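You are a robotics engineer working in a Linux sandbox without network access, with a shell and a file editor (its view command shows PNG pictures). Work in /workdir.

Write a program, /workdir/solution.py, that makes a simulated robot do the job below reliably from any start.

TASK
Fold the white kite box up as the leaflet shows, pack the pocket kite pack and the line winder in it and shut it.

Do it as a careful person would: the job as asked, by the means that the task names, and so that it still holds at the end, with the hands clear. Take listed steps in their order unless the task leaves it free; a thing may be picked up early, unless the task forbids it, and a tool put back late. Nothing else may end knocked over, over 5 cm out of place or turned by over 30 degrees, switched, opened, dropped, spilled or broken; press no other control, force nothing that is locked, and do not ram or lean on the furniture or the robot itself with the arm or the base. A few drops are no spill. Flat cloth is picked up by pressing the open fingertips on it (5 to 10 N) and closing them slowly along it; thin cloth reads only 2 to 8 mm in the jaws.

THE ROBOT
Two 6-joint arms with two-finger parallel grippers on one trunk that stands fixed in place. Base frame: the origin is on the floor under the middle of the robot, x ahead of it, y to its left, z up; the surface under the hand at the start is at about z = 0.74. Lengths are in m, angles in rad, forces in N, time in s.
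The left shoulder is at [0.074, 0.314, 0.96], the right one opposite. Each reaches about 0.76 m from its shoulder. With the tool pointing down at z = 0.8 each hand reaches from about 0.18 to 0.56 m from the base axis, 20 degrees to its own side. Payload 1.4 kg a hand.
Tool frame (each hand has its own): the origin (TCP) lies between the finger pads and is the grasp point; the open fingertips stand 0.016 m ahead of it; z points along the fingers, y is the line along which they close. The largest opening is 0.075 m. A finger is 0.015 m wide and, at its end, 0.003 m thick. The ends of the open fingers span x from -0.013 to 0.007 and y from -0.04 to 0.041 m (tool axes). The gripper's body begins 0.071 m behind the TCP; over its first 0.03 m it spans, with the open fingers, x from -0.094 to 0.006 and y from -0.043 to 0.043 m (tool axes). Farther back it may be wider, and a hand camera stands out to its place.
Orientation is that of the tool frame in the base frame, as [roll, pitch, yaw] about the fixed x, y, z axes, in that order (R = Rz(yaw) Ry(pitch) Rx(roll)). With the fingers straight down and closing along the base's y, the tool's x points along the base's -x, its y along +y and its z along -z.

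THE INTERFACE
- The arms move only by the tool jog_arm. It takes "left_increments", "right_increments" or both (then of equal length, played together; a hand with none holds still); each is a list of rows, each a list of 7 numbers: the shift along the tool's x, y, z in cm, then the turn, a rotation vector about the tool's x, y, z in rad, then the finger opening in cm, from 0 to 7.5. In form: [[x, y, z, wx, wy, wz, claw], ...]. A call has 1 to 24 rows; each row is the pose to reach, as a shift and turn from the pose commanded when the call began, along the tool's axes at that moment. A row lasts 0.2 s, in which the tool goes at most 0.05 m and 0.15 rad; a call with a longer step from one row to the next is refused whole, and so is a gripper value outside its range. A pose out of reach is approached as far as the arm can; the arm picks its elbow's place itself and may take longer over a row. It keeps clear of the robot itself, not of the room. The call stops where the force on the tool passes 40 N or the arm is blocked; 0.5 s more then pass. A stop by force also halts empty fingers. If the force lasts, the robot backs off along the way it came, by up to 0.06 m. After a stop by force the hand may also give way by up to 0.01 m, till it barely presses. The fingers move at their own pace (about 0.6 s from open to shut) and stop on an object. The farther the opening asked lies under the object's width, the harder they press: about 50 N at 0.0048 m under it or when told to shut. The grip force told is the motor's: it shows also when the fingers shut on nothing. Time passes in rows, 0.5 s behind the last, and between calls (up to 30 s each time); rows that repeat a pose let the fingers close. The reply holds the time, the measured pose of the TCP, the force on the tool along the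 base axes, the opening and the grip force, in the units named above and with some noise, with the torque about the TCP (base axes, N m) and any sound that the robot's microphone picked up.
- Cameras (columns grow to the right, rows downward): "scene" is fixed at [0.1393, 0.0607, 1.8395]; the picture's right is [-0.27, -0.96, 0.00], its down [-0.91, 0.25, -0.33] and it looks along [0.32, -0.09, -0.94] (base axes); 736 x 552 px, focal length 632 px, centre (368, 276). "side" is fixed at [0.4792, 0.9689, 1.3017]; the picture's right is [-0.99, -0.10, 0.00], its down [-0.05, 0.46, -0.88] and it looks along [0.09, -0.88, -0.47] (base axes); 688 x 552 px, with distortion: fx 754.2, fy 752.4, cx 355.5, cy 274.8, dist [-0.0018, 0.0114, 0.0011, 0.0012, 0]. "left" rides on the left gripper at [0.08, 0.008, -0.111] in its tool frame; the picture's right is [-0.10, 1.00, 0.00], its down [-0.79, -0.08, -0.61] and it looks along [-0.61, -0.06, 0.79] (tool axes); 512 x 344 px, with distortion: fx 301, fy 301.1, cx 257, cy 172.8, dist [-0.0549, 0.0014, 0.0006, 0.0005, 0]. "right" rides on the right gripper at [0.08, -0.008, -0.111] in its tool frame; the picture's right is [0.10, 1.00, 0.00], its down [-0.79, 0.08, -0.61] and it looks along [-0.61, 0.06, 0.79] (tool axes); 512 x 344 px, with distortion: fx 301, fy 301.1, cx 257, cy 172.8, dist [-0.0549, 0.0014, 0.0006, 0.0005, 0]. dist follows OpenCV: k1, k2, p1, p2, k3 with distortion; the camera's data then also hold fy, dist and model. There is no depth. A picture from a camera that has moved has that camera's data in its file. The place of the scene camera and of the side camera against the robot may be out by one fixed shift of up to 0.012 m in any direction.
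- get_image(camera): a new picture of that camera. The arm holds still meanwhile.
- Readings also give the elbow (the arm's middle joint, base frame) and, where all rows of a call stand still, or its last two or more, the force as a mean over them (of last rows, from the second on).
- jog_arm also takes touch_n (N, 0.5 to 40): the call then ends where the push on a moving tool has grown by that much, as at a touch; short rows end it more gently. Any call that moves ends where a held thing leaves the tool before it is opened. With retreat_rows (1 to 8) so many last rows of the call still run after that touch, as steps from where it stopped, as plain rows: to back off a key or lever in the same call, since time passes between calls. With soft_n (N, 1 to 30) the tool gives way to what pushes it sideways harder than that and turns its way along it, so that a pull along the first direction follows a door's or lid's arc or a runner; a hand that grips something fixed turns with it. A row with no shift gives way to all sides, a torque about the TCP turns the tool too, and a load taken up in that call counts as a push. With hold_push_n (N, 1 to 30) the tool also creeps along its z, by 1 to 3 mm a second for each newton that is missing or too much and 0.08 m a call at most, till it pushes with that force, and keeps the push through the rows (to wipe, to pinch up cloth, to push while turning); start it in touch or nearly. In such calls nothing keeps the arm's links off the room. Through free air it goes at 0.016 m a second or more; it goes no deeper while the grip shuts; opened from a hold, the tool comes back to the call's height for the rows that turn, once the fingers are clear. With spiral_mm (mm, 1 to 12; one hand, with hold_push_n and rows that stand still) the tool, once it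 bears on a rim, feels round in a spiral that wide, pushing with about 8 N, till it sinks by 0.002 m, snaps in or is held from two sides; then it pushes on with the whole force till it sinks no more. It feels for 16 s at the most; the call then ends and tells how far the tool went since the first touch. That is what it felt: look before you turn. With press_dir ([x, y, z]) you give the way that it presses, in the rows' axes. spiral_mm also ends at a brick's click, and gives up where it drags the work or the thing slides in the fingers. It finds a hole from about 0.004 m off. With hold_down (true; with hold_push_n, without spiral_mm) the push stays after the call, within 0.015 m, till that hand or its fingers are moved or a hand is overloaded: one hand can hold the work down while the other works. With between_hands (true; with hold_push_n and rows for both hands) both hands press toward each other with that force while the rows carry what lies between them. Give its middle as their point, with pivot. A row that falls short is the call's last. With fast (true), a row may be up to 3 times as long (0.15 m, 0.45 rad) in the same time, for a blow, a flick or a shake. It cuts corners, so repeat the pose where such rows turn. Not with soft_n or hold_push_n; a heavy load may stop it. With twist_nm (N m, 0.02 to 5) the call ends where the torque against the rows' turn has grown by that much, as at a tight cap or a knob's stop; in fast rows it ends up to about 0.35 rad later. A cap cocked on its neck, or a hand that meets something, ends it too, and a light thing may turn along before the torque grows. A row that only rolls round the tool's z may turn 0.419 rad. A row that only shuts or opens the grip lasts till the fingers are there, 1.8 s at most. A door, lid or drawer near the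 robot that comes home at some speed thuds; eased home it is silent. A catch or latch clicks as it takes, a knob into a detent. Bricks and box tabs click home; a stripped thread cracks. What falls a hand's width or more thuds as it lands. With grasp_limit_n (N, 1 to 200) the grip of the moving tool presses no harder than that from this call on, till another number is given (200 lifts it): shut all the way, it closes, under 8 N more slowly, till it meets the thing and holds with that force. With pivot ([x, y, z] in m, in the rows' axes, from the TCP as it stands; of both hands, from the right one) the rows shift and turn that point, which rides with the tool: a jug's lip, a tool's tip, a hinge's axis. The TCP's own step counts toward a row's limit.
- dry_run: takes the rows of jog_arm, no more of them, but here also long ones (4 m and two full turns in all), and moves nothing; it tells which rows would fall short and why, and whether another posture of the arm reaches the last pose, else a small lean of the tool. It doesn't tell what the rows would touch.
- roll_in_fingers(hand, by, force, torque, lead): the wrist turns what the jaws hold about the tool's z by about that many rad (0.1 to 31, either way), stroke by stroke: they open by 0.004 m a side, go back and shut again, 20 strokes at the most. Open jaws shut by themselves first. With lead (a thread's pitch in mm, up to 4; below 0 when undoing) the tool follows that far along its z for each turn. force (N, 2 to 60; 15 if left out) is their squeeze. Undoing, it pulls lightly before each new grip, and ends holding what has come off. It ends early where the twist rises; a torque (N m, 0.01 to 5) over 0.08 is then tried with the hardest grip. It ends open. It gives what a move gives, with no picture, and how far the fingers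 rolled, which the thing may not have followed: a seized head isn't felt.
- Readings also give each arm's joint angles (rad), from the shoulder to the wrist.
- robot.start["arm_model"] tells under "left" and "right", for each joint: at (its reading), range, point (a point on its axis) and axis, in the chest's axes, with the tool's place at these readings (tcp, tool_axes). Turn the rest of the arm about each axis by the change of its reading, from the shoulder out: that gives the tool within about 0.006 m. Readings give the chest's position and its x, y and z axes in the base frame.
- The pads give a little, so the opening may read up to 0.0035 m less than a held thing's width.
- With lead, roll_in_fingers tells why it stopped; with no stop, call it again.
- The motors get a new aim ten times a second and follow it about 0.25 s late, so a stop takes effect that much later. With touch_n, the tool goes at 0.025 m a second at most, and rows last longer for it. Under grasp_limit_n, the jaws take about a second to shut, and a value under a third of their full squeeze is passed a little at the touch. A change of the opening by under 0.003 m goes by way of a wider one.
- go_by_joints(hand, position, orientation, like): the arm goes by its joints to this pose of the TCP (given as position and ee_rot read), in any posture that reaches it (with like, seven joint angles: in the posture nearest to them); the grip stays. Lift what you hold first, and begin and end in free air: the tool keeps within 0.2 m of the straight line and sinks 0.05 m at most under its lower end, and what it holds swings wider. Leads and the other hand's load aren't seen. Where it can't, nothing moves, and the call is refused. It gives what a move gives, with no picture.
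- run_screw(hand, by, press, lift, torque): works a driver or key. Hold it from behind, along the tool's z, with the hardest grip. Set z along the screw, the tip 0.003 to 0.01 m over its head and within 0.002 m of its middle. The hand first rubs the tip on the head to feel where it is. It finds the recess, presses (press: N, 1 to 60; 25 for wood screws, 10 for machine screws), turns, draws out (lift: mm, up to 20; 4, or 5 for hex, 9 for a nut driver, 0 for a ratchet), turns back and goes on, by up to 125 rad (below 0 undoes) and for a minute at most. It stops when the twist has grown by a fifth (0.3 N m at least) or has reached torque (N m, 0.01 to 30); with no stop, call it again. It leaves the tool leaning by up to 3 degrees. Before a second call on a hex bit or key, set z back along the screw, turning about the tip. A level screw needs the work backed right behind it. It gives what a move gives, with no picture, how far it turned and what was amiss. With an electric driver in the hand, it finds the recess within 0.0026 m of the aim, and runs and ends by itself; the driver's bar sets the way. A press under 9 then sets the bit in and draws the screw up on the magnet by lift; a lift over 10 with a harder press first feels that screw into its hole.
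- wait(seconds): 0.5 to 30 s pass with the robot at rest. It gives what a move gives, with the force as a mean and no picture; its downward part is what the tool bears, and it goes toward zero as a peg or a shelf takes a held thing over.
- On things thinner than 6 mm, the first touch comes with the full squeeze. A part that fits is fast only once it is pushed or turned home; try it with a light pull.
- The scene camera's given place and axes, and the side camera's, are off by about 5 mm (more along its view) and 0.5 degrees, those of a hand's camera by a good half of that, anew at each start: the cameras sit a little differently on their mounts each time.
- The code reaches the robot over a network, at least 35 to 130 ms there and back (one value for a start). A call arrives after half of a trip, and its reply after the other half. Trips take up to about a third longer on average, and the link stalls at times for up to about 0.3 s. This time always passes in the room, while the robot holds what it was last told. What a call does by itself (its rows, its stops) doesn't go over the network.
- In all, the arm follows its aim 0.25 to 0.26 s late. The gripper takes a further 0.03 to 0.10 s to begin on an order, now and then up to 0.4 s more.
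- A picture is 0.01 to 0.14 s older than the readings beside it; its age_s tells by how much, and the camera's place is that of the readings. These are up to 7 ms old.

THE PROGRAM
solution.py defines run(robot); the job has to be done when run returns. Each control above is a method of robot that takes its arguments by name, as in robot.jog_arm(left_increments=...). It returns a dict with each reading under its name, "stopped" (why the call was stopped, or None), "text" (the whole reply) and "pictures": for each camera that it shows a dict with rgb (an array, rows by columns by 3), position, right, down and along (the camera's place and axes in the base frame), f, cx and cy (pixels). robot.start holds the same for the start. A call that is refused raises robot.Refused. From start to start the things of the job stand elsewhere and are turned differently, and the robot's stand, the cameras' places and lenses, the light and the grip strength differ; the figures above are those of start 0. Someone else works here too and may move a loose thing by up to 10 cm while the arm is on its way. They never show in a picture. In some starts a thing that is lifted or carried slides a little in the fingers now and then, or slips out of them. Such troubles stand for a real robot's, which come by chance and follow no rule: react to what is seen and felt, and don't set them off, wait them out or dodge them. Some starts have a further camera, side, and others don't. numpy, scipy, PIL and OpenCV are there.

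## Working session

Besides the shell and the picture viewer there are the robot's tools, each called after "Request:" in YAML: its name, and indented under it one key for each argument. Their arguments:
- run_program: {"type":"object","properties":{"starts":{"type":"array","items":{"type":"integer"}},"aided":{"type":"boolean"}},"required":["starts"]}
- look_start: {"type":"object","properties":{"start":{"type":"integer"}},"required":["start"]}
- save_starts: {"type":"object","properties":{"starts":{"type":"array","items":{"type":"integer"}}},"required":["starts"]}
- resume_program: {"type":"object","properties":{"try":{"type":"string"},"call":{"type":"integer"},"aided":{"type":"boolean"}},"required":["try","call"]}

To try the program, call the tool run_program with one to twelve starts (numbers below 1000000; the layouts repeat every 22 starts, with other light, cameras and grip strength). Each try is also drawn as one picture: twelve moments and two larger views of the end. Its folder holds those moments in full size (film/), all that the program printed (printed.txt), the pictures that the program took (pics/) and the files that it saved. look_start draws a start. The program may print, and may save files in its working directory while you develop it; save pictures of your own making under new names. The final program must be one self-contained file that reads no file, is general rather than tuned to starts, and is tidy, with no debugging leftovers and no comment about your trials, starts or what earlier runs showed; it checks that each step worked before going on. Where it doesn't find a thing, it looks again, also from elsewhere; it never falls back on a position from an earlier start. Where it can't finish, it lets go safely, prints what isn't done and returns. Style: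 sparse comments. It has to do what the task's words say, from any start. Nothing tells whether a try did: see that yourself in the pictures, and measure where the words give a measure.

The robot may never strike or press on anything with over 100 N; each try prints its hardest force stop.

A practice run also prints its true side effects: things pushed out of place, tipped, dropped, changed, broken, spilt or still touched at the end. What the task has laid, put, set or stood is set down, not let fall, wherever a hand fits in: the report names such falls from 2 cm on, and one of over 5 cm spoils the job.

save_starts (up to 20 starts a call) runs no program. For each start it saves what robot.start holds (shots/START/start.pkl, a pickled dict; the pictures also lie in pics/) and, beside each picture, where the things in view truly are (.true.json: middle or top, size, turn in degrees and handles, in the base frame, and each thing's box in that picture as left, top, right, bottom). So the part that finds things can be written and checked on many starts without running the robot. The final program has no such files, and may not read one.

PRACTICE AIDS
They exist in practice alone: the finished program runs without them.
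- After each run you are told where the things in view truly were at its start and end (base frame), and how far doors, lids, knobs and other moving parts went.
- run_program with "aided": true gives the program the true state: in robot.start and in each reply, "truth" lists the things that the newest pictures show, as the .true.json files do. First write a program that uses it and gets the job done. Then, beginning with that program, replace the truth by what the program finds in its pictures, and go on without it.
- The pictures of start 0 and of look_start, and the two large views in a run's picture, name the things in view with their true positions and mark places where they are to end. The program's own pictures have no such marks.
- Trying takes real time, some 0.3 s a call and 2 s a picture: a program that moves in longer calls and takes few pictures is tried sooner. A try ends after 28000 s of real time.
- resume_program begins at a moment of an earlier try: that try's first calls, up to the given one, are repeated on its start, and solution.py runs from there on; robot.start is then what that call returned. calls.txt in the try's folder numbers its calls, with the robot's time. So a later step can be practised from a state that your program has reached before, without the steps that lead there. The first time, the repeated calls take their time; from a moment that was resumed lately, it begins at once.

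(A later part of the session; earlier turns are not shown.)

```bash
cd /workdir; cat dev/a_geo.py dev/b_model.py dev/c_fit.py
```

```text
import re
from itertools import product

import cv2
import numpy as np
from scipy.spatial.transform import Rotation

# Lengths are in mm. Box frame: u along the box, v toward the lid, z up from the table.
HANDS = ("left", "right")
SIDE = {"left": 1, "right": -1}
EX, EY, EZ = np.eye(3)


def vec(*a):
    return np.array(a, float)


def unit(v):
    v = np.asarray(v, float)
    return v / np.linalg.norm(v)


def wrap(a):
    return (a + 180.0) % 360.0 - 180.0


def sind(a):
    return np.sin(np.radians(a))


def cosd(a):
    return np.cos(np.radians(a))


def heading(v):
    return np.degrees(np.arctan2(v[1], v[0]))


def rotvec(v):
    return cv2.Rodrigues(np.asarray(v, float))[0]


def turn(axis, degrees):
    return rotvec(np.asarray(axis, float) * np.radians(degrees))


def log_rot(R):
    return Rotation.from_matrix(R).as_rotvec()


def pose(R=None, p=(0, 0, 0)):
    T = np.eye(4)
    if R is not None:
        T[:3, :3] = R
    T[:3, 3] = p
    return T


def inverse(T):
    return pose(T[:3, :3].T, -T[:3, :3].T @ T[:3, 3])


def apply(T, points):
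    return np.asarray(points, float) @ T[:3, :3].T + T[:3, 3]


def about(point, axis, degrees):
    R = turn(axis, degrees)
    return pose(R, point - R @ point)


def blend(A, B, s):
    R = A[:3, :3] @ rotvec(s * log_rot(A[:3, :3].T @ B[:3, :3]))
    return pose(R, A[:3, 3] + s * (B[:3, 3] - A[:3, 3]))


def frame(z, x):
    z = unit(z)
    x = np.asarray(x, float)
    x = unit(x - z * (x @ z))
    return np.column_stack([x, np.cross(z, x), z])


class Kinematics:
    """Forward and inverse kinematics of one arm, from robot.start["arm_model"]."""
    JOINTS = [0, 1, 3, 4, 5, 6]

    def __init__(self, start, hand):
        model = start["arm_model"][hand]
        chest = 1000 * np.array(start["chest position"])
        self.side = SIDE[hand]
        self.range = np.array(model["range"])[self.JOINTS]
        self.points, self.axes = [], []
        T = np.eye(4)
        for j in self.JOINTS:
            point, axis = 1000 * np.array(model["point"][j]) + chest, unit(model["axis"][j])
            self.points.append(apply(T, point))
            self.axes.append(np.round(T[:3, :3] @ axis))
            T = T @ about(point, axis, -np.degrees(model["at"][j]))
        home = T @ pose(np.array(model["tool_axes"]).T, 1000 * np.array(model["tcp"]) + chest)
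        self.home = pose(np.round(home[:3, :3]), home[:3, 3])
        self.wrist = vec(self.points[5][0], self.points[4][1], self.points[4][2])
        self.wrist_in_tool = apply(inverse(self.home), self.wrist)

    def links(self, q):
        T, out = np.eye(4), []
        for point, axis, angle in zip(self.points, self.axes, q):
            T = T @ about(point, axis, np.degrees(angle))
            out.append(T)
        return out

    def tool(self, q):
        return self.links(q)[-1] @ self.home

    def solve(self, T):
        """Joint angles of the elbow-up posture and their least distance to a limit (rad)."""
        base, shoulder, elbow, pitch = self.points[:4]
        w = apply(T, self.wrist_in_tool) - vec(base[0], base[1], shoulder[2])
        yaw = np.arctan2(w[1], w[0])
        R = rotvec(-yaw * EZ) @ T[:3, :3]
        q5 = np.arccos(np.clip(-self.side * R[1, 2], -1, 1))
        slope = np.arctan2(R[0, 2], R[2, 2]) % (2 * np.pi)
        rest = (rotvec(slope * EY) @ rotvec(q5 * self.axes[4])).T @ R @ self.home[:3, :3].T
        q6 = np.arctan2(rest[0, 2], rest[0, 0])
        upper, fore, last = elbow - shoulder, pitch - elbow, self.wrist[2] - pitch[2]
        r = np.hypot(w[0], w[1]) - (shoulder[0] - base[0]) - last * np.sin(slope)
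        h = w[2] - last * np.cos(slope)
        a, b = upper[2], np.hypot(fore[0], fore[2])
        c = (r * r + h * h - a * a - b * b) / (2 * a * b)
        bend = np.arccos(np.clip(c, -1, 1))
        q2 = np.arctan2(r, h) - np.arctan2(b * np.sin(bend), a + b * np.cos(bend))
        q3 = bend - np.arctan2(fore[0], fore[2])
        q = vec(yaw * self.axes[0][2], q2, q3, slope - q2 - q3, q5, q6)
        stretch = bend - 0.25 if c < 1 else -0.25 - (c - 1)
        return q, min(np.min(q - self.range[:, 0]), np.min(self.range[:, 1] - q), stretch)


class Picture:
    def __init__(self, data):
        self.rgb = np.asarray(data["rgb"], np.uint8)
        R = frame(data["along"], data["right"])
        self.T = pose(R, 1000 * np.array(data["position"]))
        self.f = vec(data["f"], data.get("fy", data["f"]))
        self.centre = vec(data["cx"], data["cy"]) - 0.5
        self.dist = np.array(data.get("dist", np.zeros(5)), float)
        self.size = self.rgb.shape[1::-1]

    def pixels(self, local):
        """Pixels of points given in the camera's own frame."""
        xy = local[..., :2] / np.maximum(local[..., 2:], 1.0)
        k1, k2, p1, p2, k3 = self.dist
        x, y = xy[..., 0], xy[..., 1]
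        r2 = np.minimum(x * x + y * y, 2.0)
        gain = 1 + r2 * (k1 + r2 * (k2 + r2 * k3))
        out = np.stack([x * gain + 2 * p1 * x * y + p2 * (r2 + 2 * x * x),
                        y * gain + p1 * (r2 + 2 * y * y) + 2 * p2 * x * y], -1)
        return out * self.f + self.centre

    def project(self, points, T=None):
        return self.pixels(apply(inverse(self.T if T is None else T), points))

    def rays(self, pixels):
        K = np.array([[self.f[0], 0, self.centre[0]], [0, self.f[1], self.centre[1]], [0, 0, 1]])
        xy = cv2.undistortPoints(np.asarray(pixels, float).reshape(-1, 1, 2), K, self.dist)[:, 0]
        return np.column_stack([xy, np.ones(len(xy))])

    def on_plane(self, pixels, z, T=None):
        T = self.T if T is None else T
        d = self.rays(pixels) @ T[:3, :3].T
        return T[:3, 3] + d * ((z - T[2, 3]) / d[:, 2:])


HALF = 1.5
TABLE = 740.0


def mirrored(half):
    return half + [(-u, v) for u, v in reversed(half)]


def make_panels():
    """name: (parent, point on the crease, crease axis, outline in the flat blank)."""
    notch = [(7.8, -107.5), (11, -115.3)]
    corner = [(76, 225), (76, 254), (74, 263), (69, 271), (62, 275.3), (55, 276.5)]
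    panels = {
        "base": (None, None, None, mirrored([(93.3, -56.5), (93.3, 56.5)])),
        "front": ("base", (0, -56.5), -EX, mirrored([(2, -104.4)] + notch + [(90, -115.3), (90, -56.5)])),
        "back": ("base", (0, 56.5), EX, mirrored([(90, 56.5), (90, 115.4)])),
        "lid": ("back", (0, 115.4), EX, mirrored([(82, 115.4), (82, 225)])),
        "tuck": ("lid", (0, 225), EX, mirrored(corner)),
    }
    ear = [(90, 59.5), (138, 59.5), (141.7, 63), (141.7, 97), (116.5, 111), (90, 113.6)]
    wing = [(82, 117.2), (90, 119), (103, 127.5), (115, 141), (131.3, 165), (131.3, 200), (82, 217)]
    for s in (1, -1):
        for name, parent, u, outline in (
                ("front ear", "front", 90, [(u, -v) for u, v in ear]),
                ("back ear", "back", 90, ear),
                ("wing", "lid", 82, wing),
                ("outer", "base", 93.3, [(93.3, -57.7), (152.3, -57.7), (152.3, 57.7), (93.3, 57.7)]),
                ("top", ("outer", s), 152.3, [(152.3, -54.3), (159.1, -54.3), (159.1, 54.3), (152.3, 54.3)]),
                ("inner", ("top", s), 159.1, [(159.1, -54), (215.5, -50.5), (215.5, 50.5), (159.1, 54)])):
            panels[name, s] = (parent, (s * u, 0), -s * EY, [(s * a, b) for a, b in outline])
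    return panels


PANELS = make_panels()
NAMES = list(PANELS)
OUTLINES = [np.array(PANELS[n][3], float) for n in NAMES]
SLOTS = [np.array([(s * u, t * v) for u, v in ((84, 18), (88.3, 18), (88.3, 41), (84, 41))])
         for s in (1, -1) for t in (1, -1)]


def panel_poses(angles):
    """Pose of each panel's mid-plane in the box frame; points keep their flat (u, v, 0)."""
    out = {"base": pose(None, (0, 0, HALF))}
    for name in NAMES[1:]:
        parent, point, axis, _ = PANELS[name]
        angle = angles.get(name, 0.0)
        out[name] = out[parent] @ about(vec(*point, 0), axis, angle) if angle else out[parent]
    return out


def inside(outline, points):
    a, b = outline, np.roll(outline, -1, 0)
    x, y = points[:, :1], points[:, 1:2]
    dy = np.where(a[:, 1] == b[:, 1], 1e-9, b[:, 1] - a[:, 1])
    cross = ((a[:, 1] > y) != (b[:, 1] > y)) & (x < a[:, 0] + (y - a[:, 1]) * (b[:, 0] - a[:, 0]) / dy)
    return cross.sum(1) % 2 == 1


def make_rim(spacing=3.5):
    """Points along every panel's border: panel, place, outward normal, panel across a crease."""
    rows = []
    for i, outline in list(enumerate(OUTLINES)) + [(0, slot) for slot in SLOTS]:
        hole = outline is not OUTLINES[i]
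        for a, b in zip(outline, np.roll(outline, -1, 0)):
            count = int(np.linalg.norm(b - a) / spacing)
            normal = unit([b[1] - a[1], a[0] - b[0]])
            if inside(outline, np.array([(a + b) / 2 + 0.2 * normal]))[0] != hole:
                normal = -normal
            for k in range(count):
                p = a + (b - a) * (k + 0.5) / count
                across = [j for j, o in enumerate(OUTLINES) if j != i and inside(o, np.array([p + 0.3 * normal]))[0]]
                rows.append((i, *p, *normal, across[0] if across else -1, hole))
    rows = np.array(rows)
    flat = np.zeros((len(rows), 1))
    return (rows[:, 0].astype(int), np.hstack([rows[:, 1:3], flat]), np.hstack([rows[:, 3:5], flat]),
            rows[:, 5].astype(int), rows[:, 6] > 0)


RIM_PANEL, RIM_POINT, RIM_NORMAL, RIM_ACROSS, RIM_SLOT = make_rim()


def first_hit(poses, origin, points):
    """Panel that each ray from origin through points meets first, and where (1 = at the point)."""
    reach, which = np.full(len(points), np.inf), np.full(len(points), -1)
    for i, T in enumerate(poses):
        back = inverse(T)
        o = apply(back, origin)
        d = apply(back, points) - o
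        t = (np.sign(o[2]) * HALF - o[2]) / np.where(np.abs(d[:, 2]) < 1e-6, 1e-6, d[:, 2])
        hit = (t > 0) & (t < reach) & inside(OUTLINES[i], o[:2] + t[:, None] * d[:, :2])
        reach[hit], which[hit] = t[hit], i
    return which, reach


def cuboid(xs, ys, zs):
    return np.array([(x, y, z) for x in xs for y in ys for z in zs], float)


def gripper_hulls(width):
    """Convex parts of the gripper in the tool frame."""
    tip, knee = cuboid((-7, 8), (0, 3), (15,)), cuboid((-30, 9), (0, 7.5), (-20,))
    bulge, root = cuboid((-58, 9), (0, 24), (-57,)), cuboid((-94, 9), (0, 24), (-76,))
    hulls = [cuboid((-94, 7), (-45, 45), (-70, -100))]
    for s in (1, -1):
        for part in ((tip, knee), (knee, bulge), (bulge, root)):
            hulls.append((np.vstack(part) + vec(0, width / 2, 0)) * vec(1, s, 1))
    return hulls


def sample(image, pixels):
    shape = pixels.shape[:-1]
    grid = pixels.reshape(shape[0], -1, 2).astype(np.float32)
    return cv2.remap(image, grid, None, cv2.INTER_LINEAR, borderMode=cv2.BORDER_REPLICATE).reshape(shape)


def paint_hull(mask, picture, local):
    local = local[local[:, 2] > 15]
    if len(local) > 2:
        px = np.clip(picture.pixels(local), -3000, 3000).astype(np.int32)
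        cv2.fillConvexPoly(mask, cv2.convexHull(px), 1)


def colour_maps(picture):
    """Adds the maps that the fits use: brightness, and card (+1) against wood (-1)."""
    rgb = cv2.GaussianBlur(picture.rgb.astype(np.float32), (0, 0), 0.7)
    r, g, b = cv2.split(rgb)
    ratio = (b + 2) / (r + 2)
    bright = b > 0.45 * np.percentile(b, 97)
    picture.blue = np.log(b + 25)
    picture.wood = (ratio < 0.66) & (g > 0.5 * r) & (g < 0.93 * r) & (g > b * 1.15) & (r > 45)
    picture.card = (ratio > 0.72) & (np.abs(g - (r + b) / 2) < 0.08 * g) & bright
    picture.hidden = np.zeros(b.shape, np.uint8)
```

```bash
cd /workdir; cat dev/d_robot.py dev/e_room.py
```

```text
STIFFNESS = vec(78, 78, 78, 12, 11, 11)
DEADBAND = np.radians([0.24, 0.7, 0.42, 0.4, 0.42, 0.41])
FLEX = np.radians([0.1, 0.04, 0.22, 0.6, 0.7, 0.7])
TIP = pose(None, (0, 0, 15))


class Trouble(Exception):
    pass


class Step:
    """Pose of the point between the fingertips, opening, and the force that the hand is to exert there."""

    def __init__(self, T, opening=None, force=(0, 0, 0), torque=(0, 0, 0)):
        self.T, self.opening, self.wrench = T, opening, np.r_[force, torque].astype(float)

    def toward(self, other, s):
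        wrench = self.wrench + s * (other.wrench - self.wrench)
        return Step(blend(self.T, other.T, s), other.opening, wrench[:3], wrench[3:])


class Arm:
    """One soft arm: turns wanted poses and forces into commands, and readings into true poses."""

    def __init__(self, start, hand):
        self.hand, self.side = hand, SIDE[hand]
        self.kin = Kinematics(start, hand)
        self.offsets, self.lead = np.zeros(6), np.zeros(6)
        self.mount, self.shift = np.eye(4), np.zeros(3)
        self.read(start)
        self.adopt()

    def read(self, reply):
        R = Rotation.from_euler("xyz", reply[self.hand + "_ee_rot"]).as_matrix()
        self.reading = pose(R, 1000 * np.array(reply[self.hand + "_position"]))
        self.joints = self.kin.solve(self.reading)[0]
        self.width = 1000 * reply[self.hand + "_width"]

    def adopt(self):
        self.command, self.wanted = self.reading, self.joints
        self.aim = Step(self.pose, self.width)

    def jacobian(self, q):
        links = self.kin.links(q)
        tip = (links[-1] @ self.kin.home @ TIP)[:3, 3]
        axes = np.array([T[:3, :3] @ a for T, a in zip(links, self.kin.axes)])
        points = np.array([apply(T, p) for T, p in zip(links, self.kin.points)])
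        return np.hstack([np.cross(axes, tip - points) / 1000, axes]).T

    def sag(self, q):
        kin, links = self.kin, self.kin.links(q)
        masses = ((1, 1.47, (kin.points[1] + kin.points[2]) / 2), (2, 0.98, (kin.points[2] + kin.points[3]) / 2),
                  (3, 0.47, kin.wrist - vec(20, 0, 20)), (4, 0.4, kin.wrist), (5, 0.7, apply(kin.home, (-40, 0, -90))))
        torque = np.zeros(6)
        for j in range(1, 5):
            moment = sum(m * (apply(links[i], c) - apply(links[j], kin.points[j])) for i, m, c in masses if i >= j)
            axis = links[j][:3, :3] @ kin.axes[j]
            torque[j] = 0.00981 * (axis[1] * moment[0] - axis[0] * moment[1])
        return FLEX * torque

    @property
    def load(self):
        """Joint torques beyond friction."""
        lag = self.kin.solve(self.command)[0] - self.joints
        return STIFFNESS * (lag - np.clip(lag, -DEADBAND, DEADBAND))

    @property
    def force(self):
        return np.linalg.lstsq(self.jacobian(self.joints)[:3].T, self.load, rcond=None)[0]

    @property
    def pose(self):
        q = self.joints + self.offsets + self.sag(self.joints) - FLEX * self.load
        return pose(None, self.shift) @ self.kin.tool(q) @ TIP

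    def joints_for(self, T):
        q = self.kin.solve(pose(None, -self.shift) @ T @ inverse(TIP))[0]
        return q - self.offsets - self.sag(q)

    def margin(self, T):
        true = self.kin.solve(T @ inverse(TIP))[1]
        return true if true < -0.05 else self.kin.solve(self.kin.tool(self.joints_for(T)))[1]

    def command_for(self, step):
        """Call in the order of the path: the command leads each joint by its friction."""
        q = self.joints_for(step.T)
        self.lead = np.clip(self.lead + 3 * (q - self.wanted), -DEADBAND, DEADBAND)
        self.wanted = q
        return self.kin.tool(q + self.lead + (self.jacobian(q).T @ step.wrench) * (1 / STIFFNESS + FLEX))


class Rig:
    """Moves the hands along true poses."""

    def __init__(self, robot):
        self.robot = robot
        self.arms = {hand: Arm(robot.start, hand) for hand in HANDS}
        self.clicks = 0

    def note(self, reply):
        for arm in self.arms.values():
            arm.read(reply)
        self.reply = reply
        self.clicks += reply["text"].count("click")
        return reply

    def swing(self, arm, T):
        step = Step(T, arm.aim.opening)
        command = arm.command_for(step)
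        angles = Rotation.from_matrix(command[:3, :3]).as_euler("xyz")
        self.note(self.robot.go_by_joints(hand=arm.hand, position=(command[:3, 3] / 1000).tolist(),
                                          orientation=angles.tolist()))
        arm.command, arm.aim = command, step

    def move(self, paths, speed=100.0, rest=0, **options):
        """paths: {arm: [Step, ...]}, played together. speed is in mm/s."""
        rows = {arm: [] for arm in paths}
        now = {arm: arm.aim for arm in paths}
        for i in range(max(len(path) for path in paths.values())):
            goal, count = {}, 1
            for arm, path in paths.items():
                a, b = now[arm], path[min(i, len(path) - 1)]
                goal[arm] = b = Step(b.T, a.opening if b.opening is None else b.opening, b.wrench[:3], b.wrench[3:])
                D = inverse(a.T) @ b.T
                travel = np.linalg.norm(D[:3, 3]) + 2 * np.linalg.norm((b.wrench - a.wrench)[:3])
                count = max(count, travel / (0.2 * speed),
                            np.linalg.norm(log_rot(D[:3, :3])) / min(0.12, 0.04 + speed / 1000))
            count = int(np.ceil(count - 1e-3))
            for arm in paths:
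                rows[arm] += [now[arm].toward(goal[arm], k / count) for k in range(1, count + 1)]
            now = goal
        for arm in paths:
            rows[arm] += rows[arm][-1:] * rest
            worst = min(arm.margin(step.T) for step in rows[arm])
            if worst < 0:
                print("out of reach", arm.hand, round(worst, 2))
        return self.play(rows, **options)

    def play(self, rows, **options):
        first, total = 0, len(next(iter(rows.values())))
        while first < total:
            call, ends = dict(options), {}
            for arm, path in rows.items():
                back, call[arm.hand + "_increments"], last = inverse(arm.command), [], np.eye(4)
                for step in path[first:first + 24]:
                    ends[arm] = (arm.command_for(step), step)
                    D = back @ ends[arm][0]
                    jump = inverse(last) @ D
                    share = min(1, 48 / (np.linalg.norm(jump[:3, 3]) + 1e-6), 0.145 / (np.linalg.norm(log_rot(jump[:3, :3])) + 1e-6))
                    last = blend(last, D, share)
                    row = [*(last[:3, 3] / 10), *log_rot(last[:3, :3]), np.clip(step.opening, 0, 75) / 10]
                    call[arm.hand + "_increments"].append([float(x) for x in row])
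                ends[arm] = (arm.command @ last, step)
            reply = self.note(self.robot.jog_arm(**call))
            for arm in rows:
                arm.command, arm.aim = ends[arm]
            if reply["stopped"] or "out of reach" in reply["text"]:
                for arm in rows:
                    arm.adopt()
                row = re.search(r"stopped in row (\d+).*left the tool", reply["text"])
                if not row:
                    return False
                first += max(int(row.group(1)) - 1, 1) - 24
            first += 24
        return True


PLATFORM = vec(160, 945)
BACK_OF_ROOM = 675.0


class Box:
    """Pose of the box and the angles of its creases."""

    def __init__(self, T, angles=None):
        self.T, self.angles = T, dict(angles or {})

    def poses(self, **unused):
        return [self.T @ T for T in panel_poses(self.angles).values()]

    def angle(self, name):
        return self.angles.get(name, 0.0)

    def bent(self, changes):
        return Box(self.T, {**self.angles, **changes})

    def crease(self, name, along=0.0):
        """Frame on a crease: x along it, y outward in the parent's plane, z the parent's inner side."""
        parent, point, axis, _ = PANELS[name]
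        return self.T @ panel_poses(self.angles)[parent] @ pose(frame(EZ, axis), vec(*point, 0) + along * np.abs(axis))

    def corners(self):
        return np.vstack([apply(T, np.c_[o, np.zeros(len(o))]) for T, o in zip(self.poses(), OUTLINES)])

    def distance(self, points):
        best = np.full(len(points), np.inf)
        for T, outline in zip(self.poses(), OUTLINES):
            p = apply(inverse(T), points)
            edge = np.roll(outline, -1, 0) - outline
            d = p[:, None, :2] - outline
            d -= edge * np.clip((d * edge).sum(2) / (edge * edge).sum(1), 0, 1)[..., None]
            aside = np.where(inside(outline, p), 0, (d * d).sum(2).min(1))
            best = np.minimum(best, np.sqrt(aside + p[:, 2] ** 2) - HALF)
        return best


def arm_balls(arm, T, opening):
    """Balls (x, y, z, radius) that cover the hand and the forearm."""
    finger = ((0, 2, -5, 5), (-4, 3, -18, 9), (-9, 4, -34, 13), (-24, 4, -46, 13), (-10, 9, -62, 18), (-38, 9, -68, 18))
    balls = [(x, s * (opening / 2 + y), z, r) for x, y, z, r in finger for s in (1, -1)]
    balls += [(x, y, -105, 23) for x in (-74, -44, -14) for y in (-25, 25)]
    balls += [(-44, 0, -145, 36), (-44, 0, -185, 40), (88, 0, -132, 32), (35, 0, -140, 16)]
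    balls = np.array(balls, float)
    balls[:, :3] = apply(T, balls[:, :3])
    links = arm.kin.links(arm.kin.solve(T @ inverse(TIP))[0])
    elbow, pitch = (apply(links[j], arm.kin.points[j]) for j in (2, 3))
    return np.vstack([balls] + [np.r_[pitch + s * (elbow - pitch), 42] for s in np.linspace(0, 1, 5)])


def room_clearance(balls):
    x, z, r = balls[:, 0], balls[:, 2], balls[:, 3]
    platform = np.hypot(np.maximum(x - PLATFORM[0], 0), np.maximum(z - PLATFORM[1], 0))
    leaflet = np.hypot(np.maximum(BACK_OF_ROOM - x, 0), np.maximum(z - TABLE - 280, 0))
    return (np.minimum(np.minimum(platform + 15, leaflet), z - TABLE) - r).min()


def ball_gap(a, b):
    return (np.linalg.norm(a[:, None, :3] - b[:, :3], axis=2) - a[:, 3:] - b[:, 3]).min()


def raised(T, height):
    return pose(T[:3, :3], T[:3, 3] + height * EZ)


def backed(T, distance):
    return T @ pose(None, (0, 0, -distance))


class Pilot(Rig):
    """Takes a hand through free air, round the box, the things and the other arm."""

    def __init__(self, robot):
        super().__init__(robot)
        self.box = None
        self.things = {}

    def other(self, arm):
        return self.arms["right" if arm.side > 0 else "left"]

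    def clearance(self, arm, poses, opening):
        mate = self.other(arm)
        fixed = arm_balls(mate, mate.aim.T, mate.width)
        balls = np.vstack([arm_balls(arm, T, opening) for T in poses])
        gaps = [room_clearance(balls), ball_gap(balls, fixed) - 20]
        if self.box is not None:
            gaps.append((self.box.distance(balls[:, :3]) - balls[:, 3]).min())
        for T in self.things.values():
            gaps.append(ball_gap(balls, np.array([np.r_[apply(T, (x, 0, -8)), 30] for x in (-45, -15, 15, 45)])))
        return min(gaps)

    def joint_line(self, arm, A, B):
        a, b = (arm.kin.solve(T @ inverse(TIP))[0] for T in (A, B))
        count = int(max(np.abs(b - a).max() / 0.11, np.linalg.norm(B[:3, 3] - A[:3, 3]) / 35)) + 1
        return [arm.kin.tool(a + (b - a) * k / count) @ TIP for k in range(1, count + 1)]

    def rest_pose(self, arm):
        return pose(frame(-EZ, -EX), (330, 340 * arm.side, TABLE + 190))

    def route(self, arm, goal, opening):
        start, best = arm.aim.T, None
        rest = self.rest_pose(arm)
        need = min(18, self.clearance(arm, [start], opening) - 2, self.clearance(arm, [goal], opening) - 2)
        options = [[]] + [[raised(start, a), raised(goal, b)] for a, b in ((40, 40), (90, 0), (0, 90), (90, 90), (150, 150))]
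        options += [[backed(start, a), backed(goal, b)] for a, b in ((60, 0), (0, 60), (60, 60))]
        options += [[out, rest, into] for out in (start, raised(start, 70), backed(start, 70))
                    for into in (goal, raised(goal, 70), backed(goal, 70))]
        for vias in options:
            if min([arm.margin(T) for T in vias], default=1) < 0.03:
                continue
            ends = [start] + vias + [goal]
            path = [T for A, B in zip(ends, ends[1:]) if not np.allclose(A, B) for T in self.joint_line(arm, A, B)]
            gap = self.clearance(arm, path or [goal], opening)
            if gap >= need:
                return path
            if best is None or gap > best[0]:
                best = (gap, path)
        if best[0] < min(need, 0) - 8:
            raise Trouble(f"no free way for the {arm.hand} hand")
        return best[1]

    def travel(self, arm, goal, opening=None, speed=200.0):
        if arm.margin(goal) < 0:
            raise Trouble(f"a pose is out of the {arm.hand} hand's reach")
        grip = {} if opening is None else {"grasp_limit_n": 60}
        for _ in range(3):
            path = self.route(arm, goal, max(opening or 0, arm.width)) or [goal]
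            if self.move({arm: [Step(T, opening) for T in path]}, speed, **grip):
                if grip and abs(arm.width - opening) > 3:
                    self.move({arm: [Step(goal, opening)]}, rest=6)
                return
            self.move({arm: [Step(raised(arm.aim.T, 15))]})
        raise Trouble(f"the {arm.hand} hand is held up on its way")

    def park(self, *arms):
        for arm in arms or self.arms.values():
            if not np.allclose(arm.aim.T, self.rest_pose(arm)):
                self.travel(arm, self.rest_pose(arm))
```

```bash
cd /workdir; cat dev/h_fold.py
```

```text
def ray(angle):
    return vec(0, cosd(angle), sind(angle))


def placed(C, point, R, opening=None, force=(0, 0, 0), finger=0.0):
    """Step in frame C that puts a fingertip, `finger` along the tool's y, on the point."""
    lever = R @ vec(0, finger, 0)
    force = C[:3, :3] @ vec(*force)
    return Step(C @ pose(R, vec(*point) - lever), opening, force, np.cross(C[:3, :3] @ lever / 1000, force))


def tilted(elevation, flip, lean=0.0):
    """Hand that points at a crease from this elevation, its jaws across the crease; lean is toward +x."""
    return frame(-(ray(elevation) * cosd(lean) + EX * sind(lean)), flip * EX)


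def leaning(azimuth, elevation, flip=1):
    """Hand whose wrist lies toward this azimuth from its fingertips; with flip 1 the camera is on top."""
    out = vec(cosd(azimuth), sind(azimuth), 0)
    return frame(-out * cosd(elevation) - EZ * sind(elevation), flip * (EZ * cosd(elevation) - out * sind(elevation)))


class Folder(Pilot):
    """The strokes that raise and fold panels."""

    def ease(self, arm, steps):
        """Least distance of a stroke from the joints' limits and from the robot's own body."""
        margin = min(arm.margin(step.T) for step in steps)
        if margin < 0:
            return margin
        balls = np.vstack([arm_balls(arm, step.T, 0)[12:] for step in steps])
        return min(margin, (room_clearance(balls) + 3) / 60)

    def pick(self, make, *choices, enough=0.3):
        """The first choice that is easy to reach, else the easiest; make gives its arm and steps."""
        ease, _, choice = max((min(self.ease(*make(*c)), enough), -i, c) for i, c in enumerate(product(*choices)))
        if ease < 0:
            raise Trouble("a stroke is out of reach")
        return choice

    def best_flip(self, arm, make):
        return self.pick(lambda flip: (arm, make(flip)), (1, -1))[0]

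    def scoop(self, arm, C, length, top=48.0, flips=(1, -1), lean=0.0, inset=9.0, press=17.0):
        """Raises a flat panel: one fingertip presses behind the crease while the other takes the panel's edge,
        rocks it up a little and comes back for a deeper hold."""
        wide = min(75.0, length + inset + 7)

        def step(flip, angle, span, opening, back, height=0.0, inner=press, outer=0.0):
            R = tilted(90 + angle, flip, lean)
            made = placed(C, (0, -back, HALF + height + 7.5 * abs(R[2, 0])), R, opening, (0, 0, -inner), flip * span / 2)
            made.wrench += placed(C, (0, 0, 0), R, 0, (0, 0, -outer), -flip * span / 2).wrench
            return made

        flip, = self.pick(lambda flip: (arm, [step(flip, a, 60, 0, inset) for a in (0, top)]), flips)
        self.travel(arm, step(flip, -2.5, wide, wide, inset, 40).T, wide)
        self.move({arm: [step(flip, -2.5, wide, wide, inset, 9, 0)]})
        self.move({arm: [step(flip, -3, wide, wide, inset, 0, 0), step(flip, -3, wide, wide, inset, outer=3)]}, 28)
        for angle, back in ((22, inset), (top, 6), (top, 5)):
            if back < inset:
                self.move({arm: [step(flip, -3, wide, wide, back, outer=2)]})
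            self.move({arm: [step(flip, -3, length + back - 1, 0, back, outer=2)]}, 25, rest=5, grasp_limit_n=14)
            span = arm.width
            held = span > length - 14
            if held:
                self.move({arm: [step(flip, a, span - a / 12, 0, back - a / 16) for a in np.linspace(0, angle, 4)[1:]]})
                held = arm.width > min(span, length) - 10
            if held and angle == top:
                self.note(self.robot.wait(seconds=3))
            self.move({arm: [step(flip, angle, wide, wide, 5, inner=0.6 * press)]}, 60)
            if held and angle == top:
                break
        self.move({arm: [step(flip, top, wide, wide, 5, 15, 0), step(flip, top, wide, wide, 0, 65, 0)]})
        return held

    def pinch_fold(self, arm, C, start, end, lean=0.0, radius=34.0):
        """Pinches a raised panel and turns it about its crease."""
        def step(flip, angle, opening, radius=radius, push=0.0):
            return placed(C, radius * ray(angle), tilted(angle, flip, lean), opening, -push * ray(angle))

        first, free = max(start, 42), 0.68 * (end - 17)
        flip = self.best_flip(arm, lambda flip: [step(flip, a, 0) for a in np.linspace(first, end, 5)])
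        self.travel(arm, step(flip, first, 55, radius + 50).T, 55)
        self.move({arm: [step(flip, first, 55)]}, 70)
        self.move({arm: [step(flip, first, 0)]}, rest=5, grasp_limit_n=35)
        if arm.width > 0.5:
            self.move({arm: [step(flip, a, 0, push=2) for a in np.linspace(first, end, 12)]}, 80)
            self.note(self.robot.wait(seconds=5))
            self.move({arm: [step(flip, a, 0) for a in np.linspace(end, free, 6)]}, 80)
        else:
            free = first
        self.move({arm: [step(flip, free, 40)]}, rest=2)
        self.move({arm: [step(flip, free, 40, radius + 55)]})

    def hold(self, arm, T, press=14.0):
        self.travel(arm, raised(T, 45), 0)
        self.move({arm: [Step(raised(T, 7))]})
        self.move({arm: [Step(T), Step(T, 0, -press * EZ)]}, 28)

    def unhold(self, arm, height=70.0):
        T = arm.aim.T
        self.move({arm: [Step(T), Step(raised(T, height))]})

    def push_back_wall(self, arm, along, end, seconds):
        """One hand holds the base while the other gets under the lid and pushes the wall over; it ends alone."""
        C, mate = self.box.crease("back"), self.other(arm)

        def step(flip, radius, angle, elevation, push=0.0, down=0.0):
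            return placed(C, radius * ray(angle) + 4 * ray(angle - 90) + along * np.interp(radius, (60, 190), (1, -0.3)) * EX,
                          tilted(elevation, flip), 0,
                          push * ray(angle + 90) - down * EZ)

        def steps(flip):
            under = ((225, 8, 40), (190, 7, 40), (190, 25, 40, 0.5), (175, 45, 40, 1), (140, 58, 40, 1), (90, 58, 38, 1.5))
            return ([step(flip, *row) for row in under] + [step(flip, 54, a, max(38, a - 45), 2.5) for a in (58, 75, 90, 105, 118)],
                    [step(flip, 52, a, 72 + (a - 120) / 4, 2.5, 3 + (a - 120) / 4) for a in np.linspace(120, end, 4)])

        flip = self.best_flip(arm, lambda flip: sum(steps(flip), []))
        first, second = steps(flip)
        self.travel(arm, first[0].T, 0)
        self.move({arm: first + second[:1]}, 70)
        T = mate.aim.T
        self.move({mate: [Step(T), Step(raised(T, 20)), Step(backed(raised(T, 20), 70))]})
        self.move({mate: [Step(pose(None, 80 * C[:3, 1] * -1) @ mate.aim.T)]})
        self.move({arm: second}, 40)
        self.probe("pushed")
        self.note(self.robot.wait(seconds=seconds))
        self.move({arm: [step(flip, 56, a, a / 2 + 5) for a in np.linspace(end, 95, 5)] + [step(flip, 60, 70, 45), step(flip, 130, 55, 45)]}, 60)

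    def slide(self, goal):
        """Takes the box by its raised front wall and slides it."""
        start, angle = self.box.T, self.box.angle("front")
        grip = inverse(start) @ self.box.crease("front")

        def step(T, along, flip, lean, opening=0, radius=33.0):
            return placed(T @ grip, along * EX + radius * ray(angle), tilted(angle, flip, lean), opening)

        def track(share, arm, *hold):
            return arm, [step(blend(start, goal, s), *hold) for s in np.linspace(0, share, 7)]

        share, arm, *hold = self.pick(track, (1, 0.7, 0.45), self.arms.values(), (35, -35), (1, -1), (0, 20, -20), enough=0.15)
        end = blend(start, goal, share)
        self.park(self.other(arm))
        self.travel(arm, step(start, *hold, radius=90).T, 45)
        self.move({arm: [step(start, *hold, 45)]}, 70)
        self.move({arm: [step(start, *hold)]}, rest=5, grasp_limit_n=35)
        self.move({arm: track(share, arm, *hold)[1]}, 70, rest=2)
        self.box.T = end
        self.move({arm: [step(end, *hold, 30)]}, rest=3)
        self.move({arm: [step(end, *hold, 30, 95)]})
        return share == 1

    def fold_ear(self, arm, wall, side, end=152.0):
        """Pushes an ear round with the shut fingers, low down, so that the wall stays as it is."""
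        toward, roll, swing = (1, 0, (-10, 0, 18)) if wall == "front" else (-1, -60, (15, -3, -38))
        hinge = vec(90 * side, -(56.5 + 15 * cosd(self.box.angle(wall))) * toward, 16)

        def step(angle, radius=36.0, gap=0.0, push=0.0):
            along, ahead = (vec(side * cosd(a), toward * sind(a), 0) for a in (angle, angle + 90))
            R = leaning(90 - side * (90 - np.interp(angle, (0, 60, 150), swing)), 50) @ turn(EZ, roll * side)
            gap += HALF + np.abs(ahead @ R) @ vec(7.5, 3, 0)
            return placed(self.box.T, hinge + radius * along - gap * ahead, R, 0, push * ahead)

        first = self.box.angle((wall + " ear", side))
        self.travel(arm, backed(step(first, 42, 12).T, 60), 0)
        self.move({arm: [step(first, 42, 10)] + [step(a, push=1) for a in np.linspace(first + 10, end, 10)]}, 60)
        self.probe("ear")
        self.note(self.robot.wait(seconds=4))
        self.move({arm: [step(a) for a in np.linspace(end, 75, 6)] + [Step(backed(step(70).T, 60))]}, 80)

    def hold_base(self, arm, side):
        """Presses the base down near the side wall on this side."""
        self.hold(arm, placed(self.box.crease(("outer", side), -8), (0, -56, HALF + 3), tilted(74, side, 24 * side)).T)

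    def stand_wall(self, arm, wall, side, end=92.0):
        """Pinches an ear that is folded in and draws its wall upright by it."""
        C, first = self.box.crease(wall), self.box.angle(wall)
        along, lean = (90 * side, 35) if wall == "back" else (-90 * side, -24)

        def step(angle, opening=0):
            point = along * EX + 18 * ray(angle) + 40 * ray(angle + 90)
            out = ray(angle + lean)
            return placed(C, point, frame(-out, ray(angle + lean + (90 if wall == "back" else -90))), opening)

        self.travel(arm, backed(step(first).T, 65), 28)
        self.move({arm: [step(first, 28)]}, 70)
        self.move({arm: [step(first)]}, rest=5, grasp_limit_n=35)
        self.move({arm: [step(a) for a in np.linspace(first, end, 4)[1:]]}, 30, rest=2)

    def let_go(self, arm, opening=28, distance=70):
        T = arm.aim.T
        self.move({arm: [Step(T, opening)]}, rest=3)
        self.move({arm: [Step(backed(T, distance))]})

    def roll_side(self, arm, side):
        """Sweeps a side wall up; one finger rolls its inner wall over the ears while the other backs it."""
        C, mate = self.box.crease(("outer", side), -6), self.other(arm)

        def step(point, elevation, opening=0.0, lean=29.0, force=(0, 0, 0)):
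            return placed(C, point, tilted(elevation, side, lean * side), opening, force, side * opening / 2)

        def face(outer, top, inner, radius):
            slope = outer + top + inner
            return 59 * ray(outer) + 6.8 * ray(outer + top) + radius * ray(slope) + 3 * ray(slope - 90), ray(slope + 90)

        def push(shape, force, *hand):
            point, normal = face(*shape)
            return step(point, *hand, force=force * normal)

        def span(shape, backing):
            point, gap = face(*shape)[0], vec(0, *backing) - face(*shape)[0]
            return step(point, heading(gap[1:]) + 90, np.linalg.norm(gap))

        self.travel(arm, step((0, 150, 22), 40, 0, 0).T, 0)
        self.move({arm: [step((0, y, z), 40, 0, 0) for y, z in ((135, 6), (130, 2), (111, 2))]}, 40)
        self.move({arm: [push((10, 5, 20, 42), 1, 40, 0, 0), push((25, 8, 22, 34), 1, 42, 0, 5)]}, 60)
        self.move({arm: [Step(arm.aim.T, 64)]}, rest=4)
        self.move({arm: [push((48, 12, 24, 26), 1.5, 44, 64, 12), push((68, 18, 24, 18), 2, 46, 64, 20),
                         push((86, 30, 24, 13), 2.5, 50, 64), push((90, 58, 22, 13), 3, 53, 64)]}, 50)
        if self.box.angle(("outer", -side)) < 30:
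            self.unhold(mate)
            self.stand_wall(mate, "back", -side, 87.5)
        self.move({arm: [push((90, top, 22, 12), 4, 55, 60) for top in (75, 90, 105)]}, 20, rest=3)
        self.move({arm: [push((90, 98, 35, 24), 2.5, 56, 52)]}, 30)
        for shape, backing in (((90, 96, 50, 34), (4, 22)), ((90, 94, 62, 39), (2, 20))):
            self.move({arm: [span(shape, backing)]}, 30)
        clicks = self.clicks
        high, low = (step((0, -3.4, z), 90).T for z in (22, 9))
        for gap in (11, 10.3, 11.7, 10.7):
            self.move({arm: [Step(high, arm.width + 3)]}, 30)
            self.move({arm: [Step(high, 0)]}, rest=5, grasp_limit_n=45)
            self.move({arm: [Step(high, 0, -4 * EZ), Step(high, gap, -4 * EZ), Step(low, gap)]}, 20, rest=2)
            if self.clicks >= clicks + 2:
                break
        latched = self.clicks >= clicks + 2
        self.move({arm: [Step(low, 26 if latched else 52)]}, rest=3)
        self.move({arm: [Step(raised(low, 80))]})
        return latched

    def drag_plan(self, goal):
        """Two points of the blank on which the hands can slide it as far toward the goal as possible."""
        spots = [(u, v) for u in (-190, -125, 125, 190) for v in (-30, 30)]
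        spots += [(u, v) for u in (-60, 60) for v in (-88, 0, 88, 145, 200)] + [(0, 250)]
        now = self.box.T
        whole = abs(wrap(heading(goal[:3, 0]) - heading(now[:3, 0])))
        for share in min(1, 48 / max(whole, 1)) * vec(1, 0.7, 0.45, 0.25):
            stages = [blend(now, goal, s) for s in np.linspace(0, share, 5)]
            for T in stages[1:]:
                T[0, 3] -= max(0, Box(T).corners()[:, 0].max() - BACK_OF_ROOM + 12)
            choices = {}
            for arm in self.arms.values():
                choices[arm] = []
                for spot in spots:
                    track = [self.pointing(arm, apply(T, (*spot, 3))) for T in stages]
                    if min(T[0, 3] for T in track) > 325 and min(arm.margin(T) for T in track[::2]) > 0.2:
                        choices[arm].append((track, spot))
            best = None
            for a, p in choices[self.arms["left"]]:
                for b, q in choices[self.arms["right"]]:
                    apart = min(A[1, 3] - B[1, 3] for A, B in zip(a, b))
                    score = min(np.hypot(p[0] - q[0], p[1] - q[1]), 300) + 0.3 * apart
                    if apart > 140 and (best is None or score > best[0]):
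                        best = (score, dict(zip(self.arms.values(), (a, b))))
            if best:
                return best[1]
        raise Trouble("the hands find no hold to slide the blank")

    def pointing(self, arm, point):
        """Hand over a point of the table, leaning back toward its shoulder where the point is far."""
        out = vec(point[0] - arm.kin.points[0][0], point[1] - arm.kin.points[0][1], 0)
        lean = np.interp(np.linalg.norm(out), (420, 640), (0, 40))
        return pose(frame(unit(out) * sind(lean) - EZ * cosd(lean), -EX), point)

    def drag(self, goal, press=7.0):
        tracks = self.drag_plan(goal)
        if any(ball_gap(arm_balls(arm, raised(track[0], 40), 0), arm_balls(self.other(arm), self.other(arm).aim.T, 0)) < 60
               for arm, track in tracks.items()):
            self.park()
        for arm, track in tracks.items():
            self.travel(arm, raised(track[0], 40), 0)
        self.move({arm: [Step(raised(track[0], 8))] for arm, track in tracks.items()})
        self.move({arm: [Step(track[0]), Step(track[0], 0, -press * EZ)] for arm, track in tracks.items()}, 28)
        self.move({arm: [Step(B, 0, press * (0.5 * unit(B[:3, 3] - A[:3, 3] + 0.01 * EX) - EZ)) for A, B in zip(track, track[1:])]
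                   for arm, track in tracks.items()}, 55)
        self.move({arm: [Step(track[-1], 0, -0.5 * press * EZ), Step(raised(track[-1], 50))] for arm, track in tracks.items()})
```

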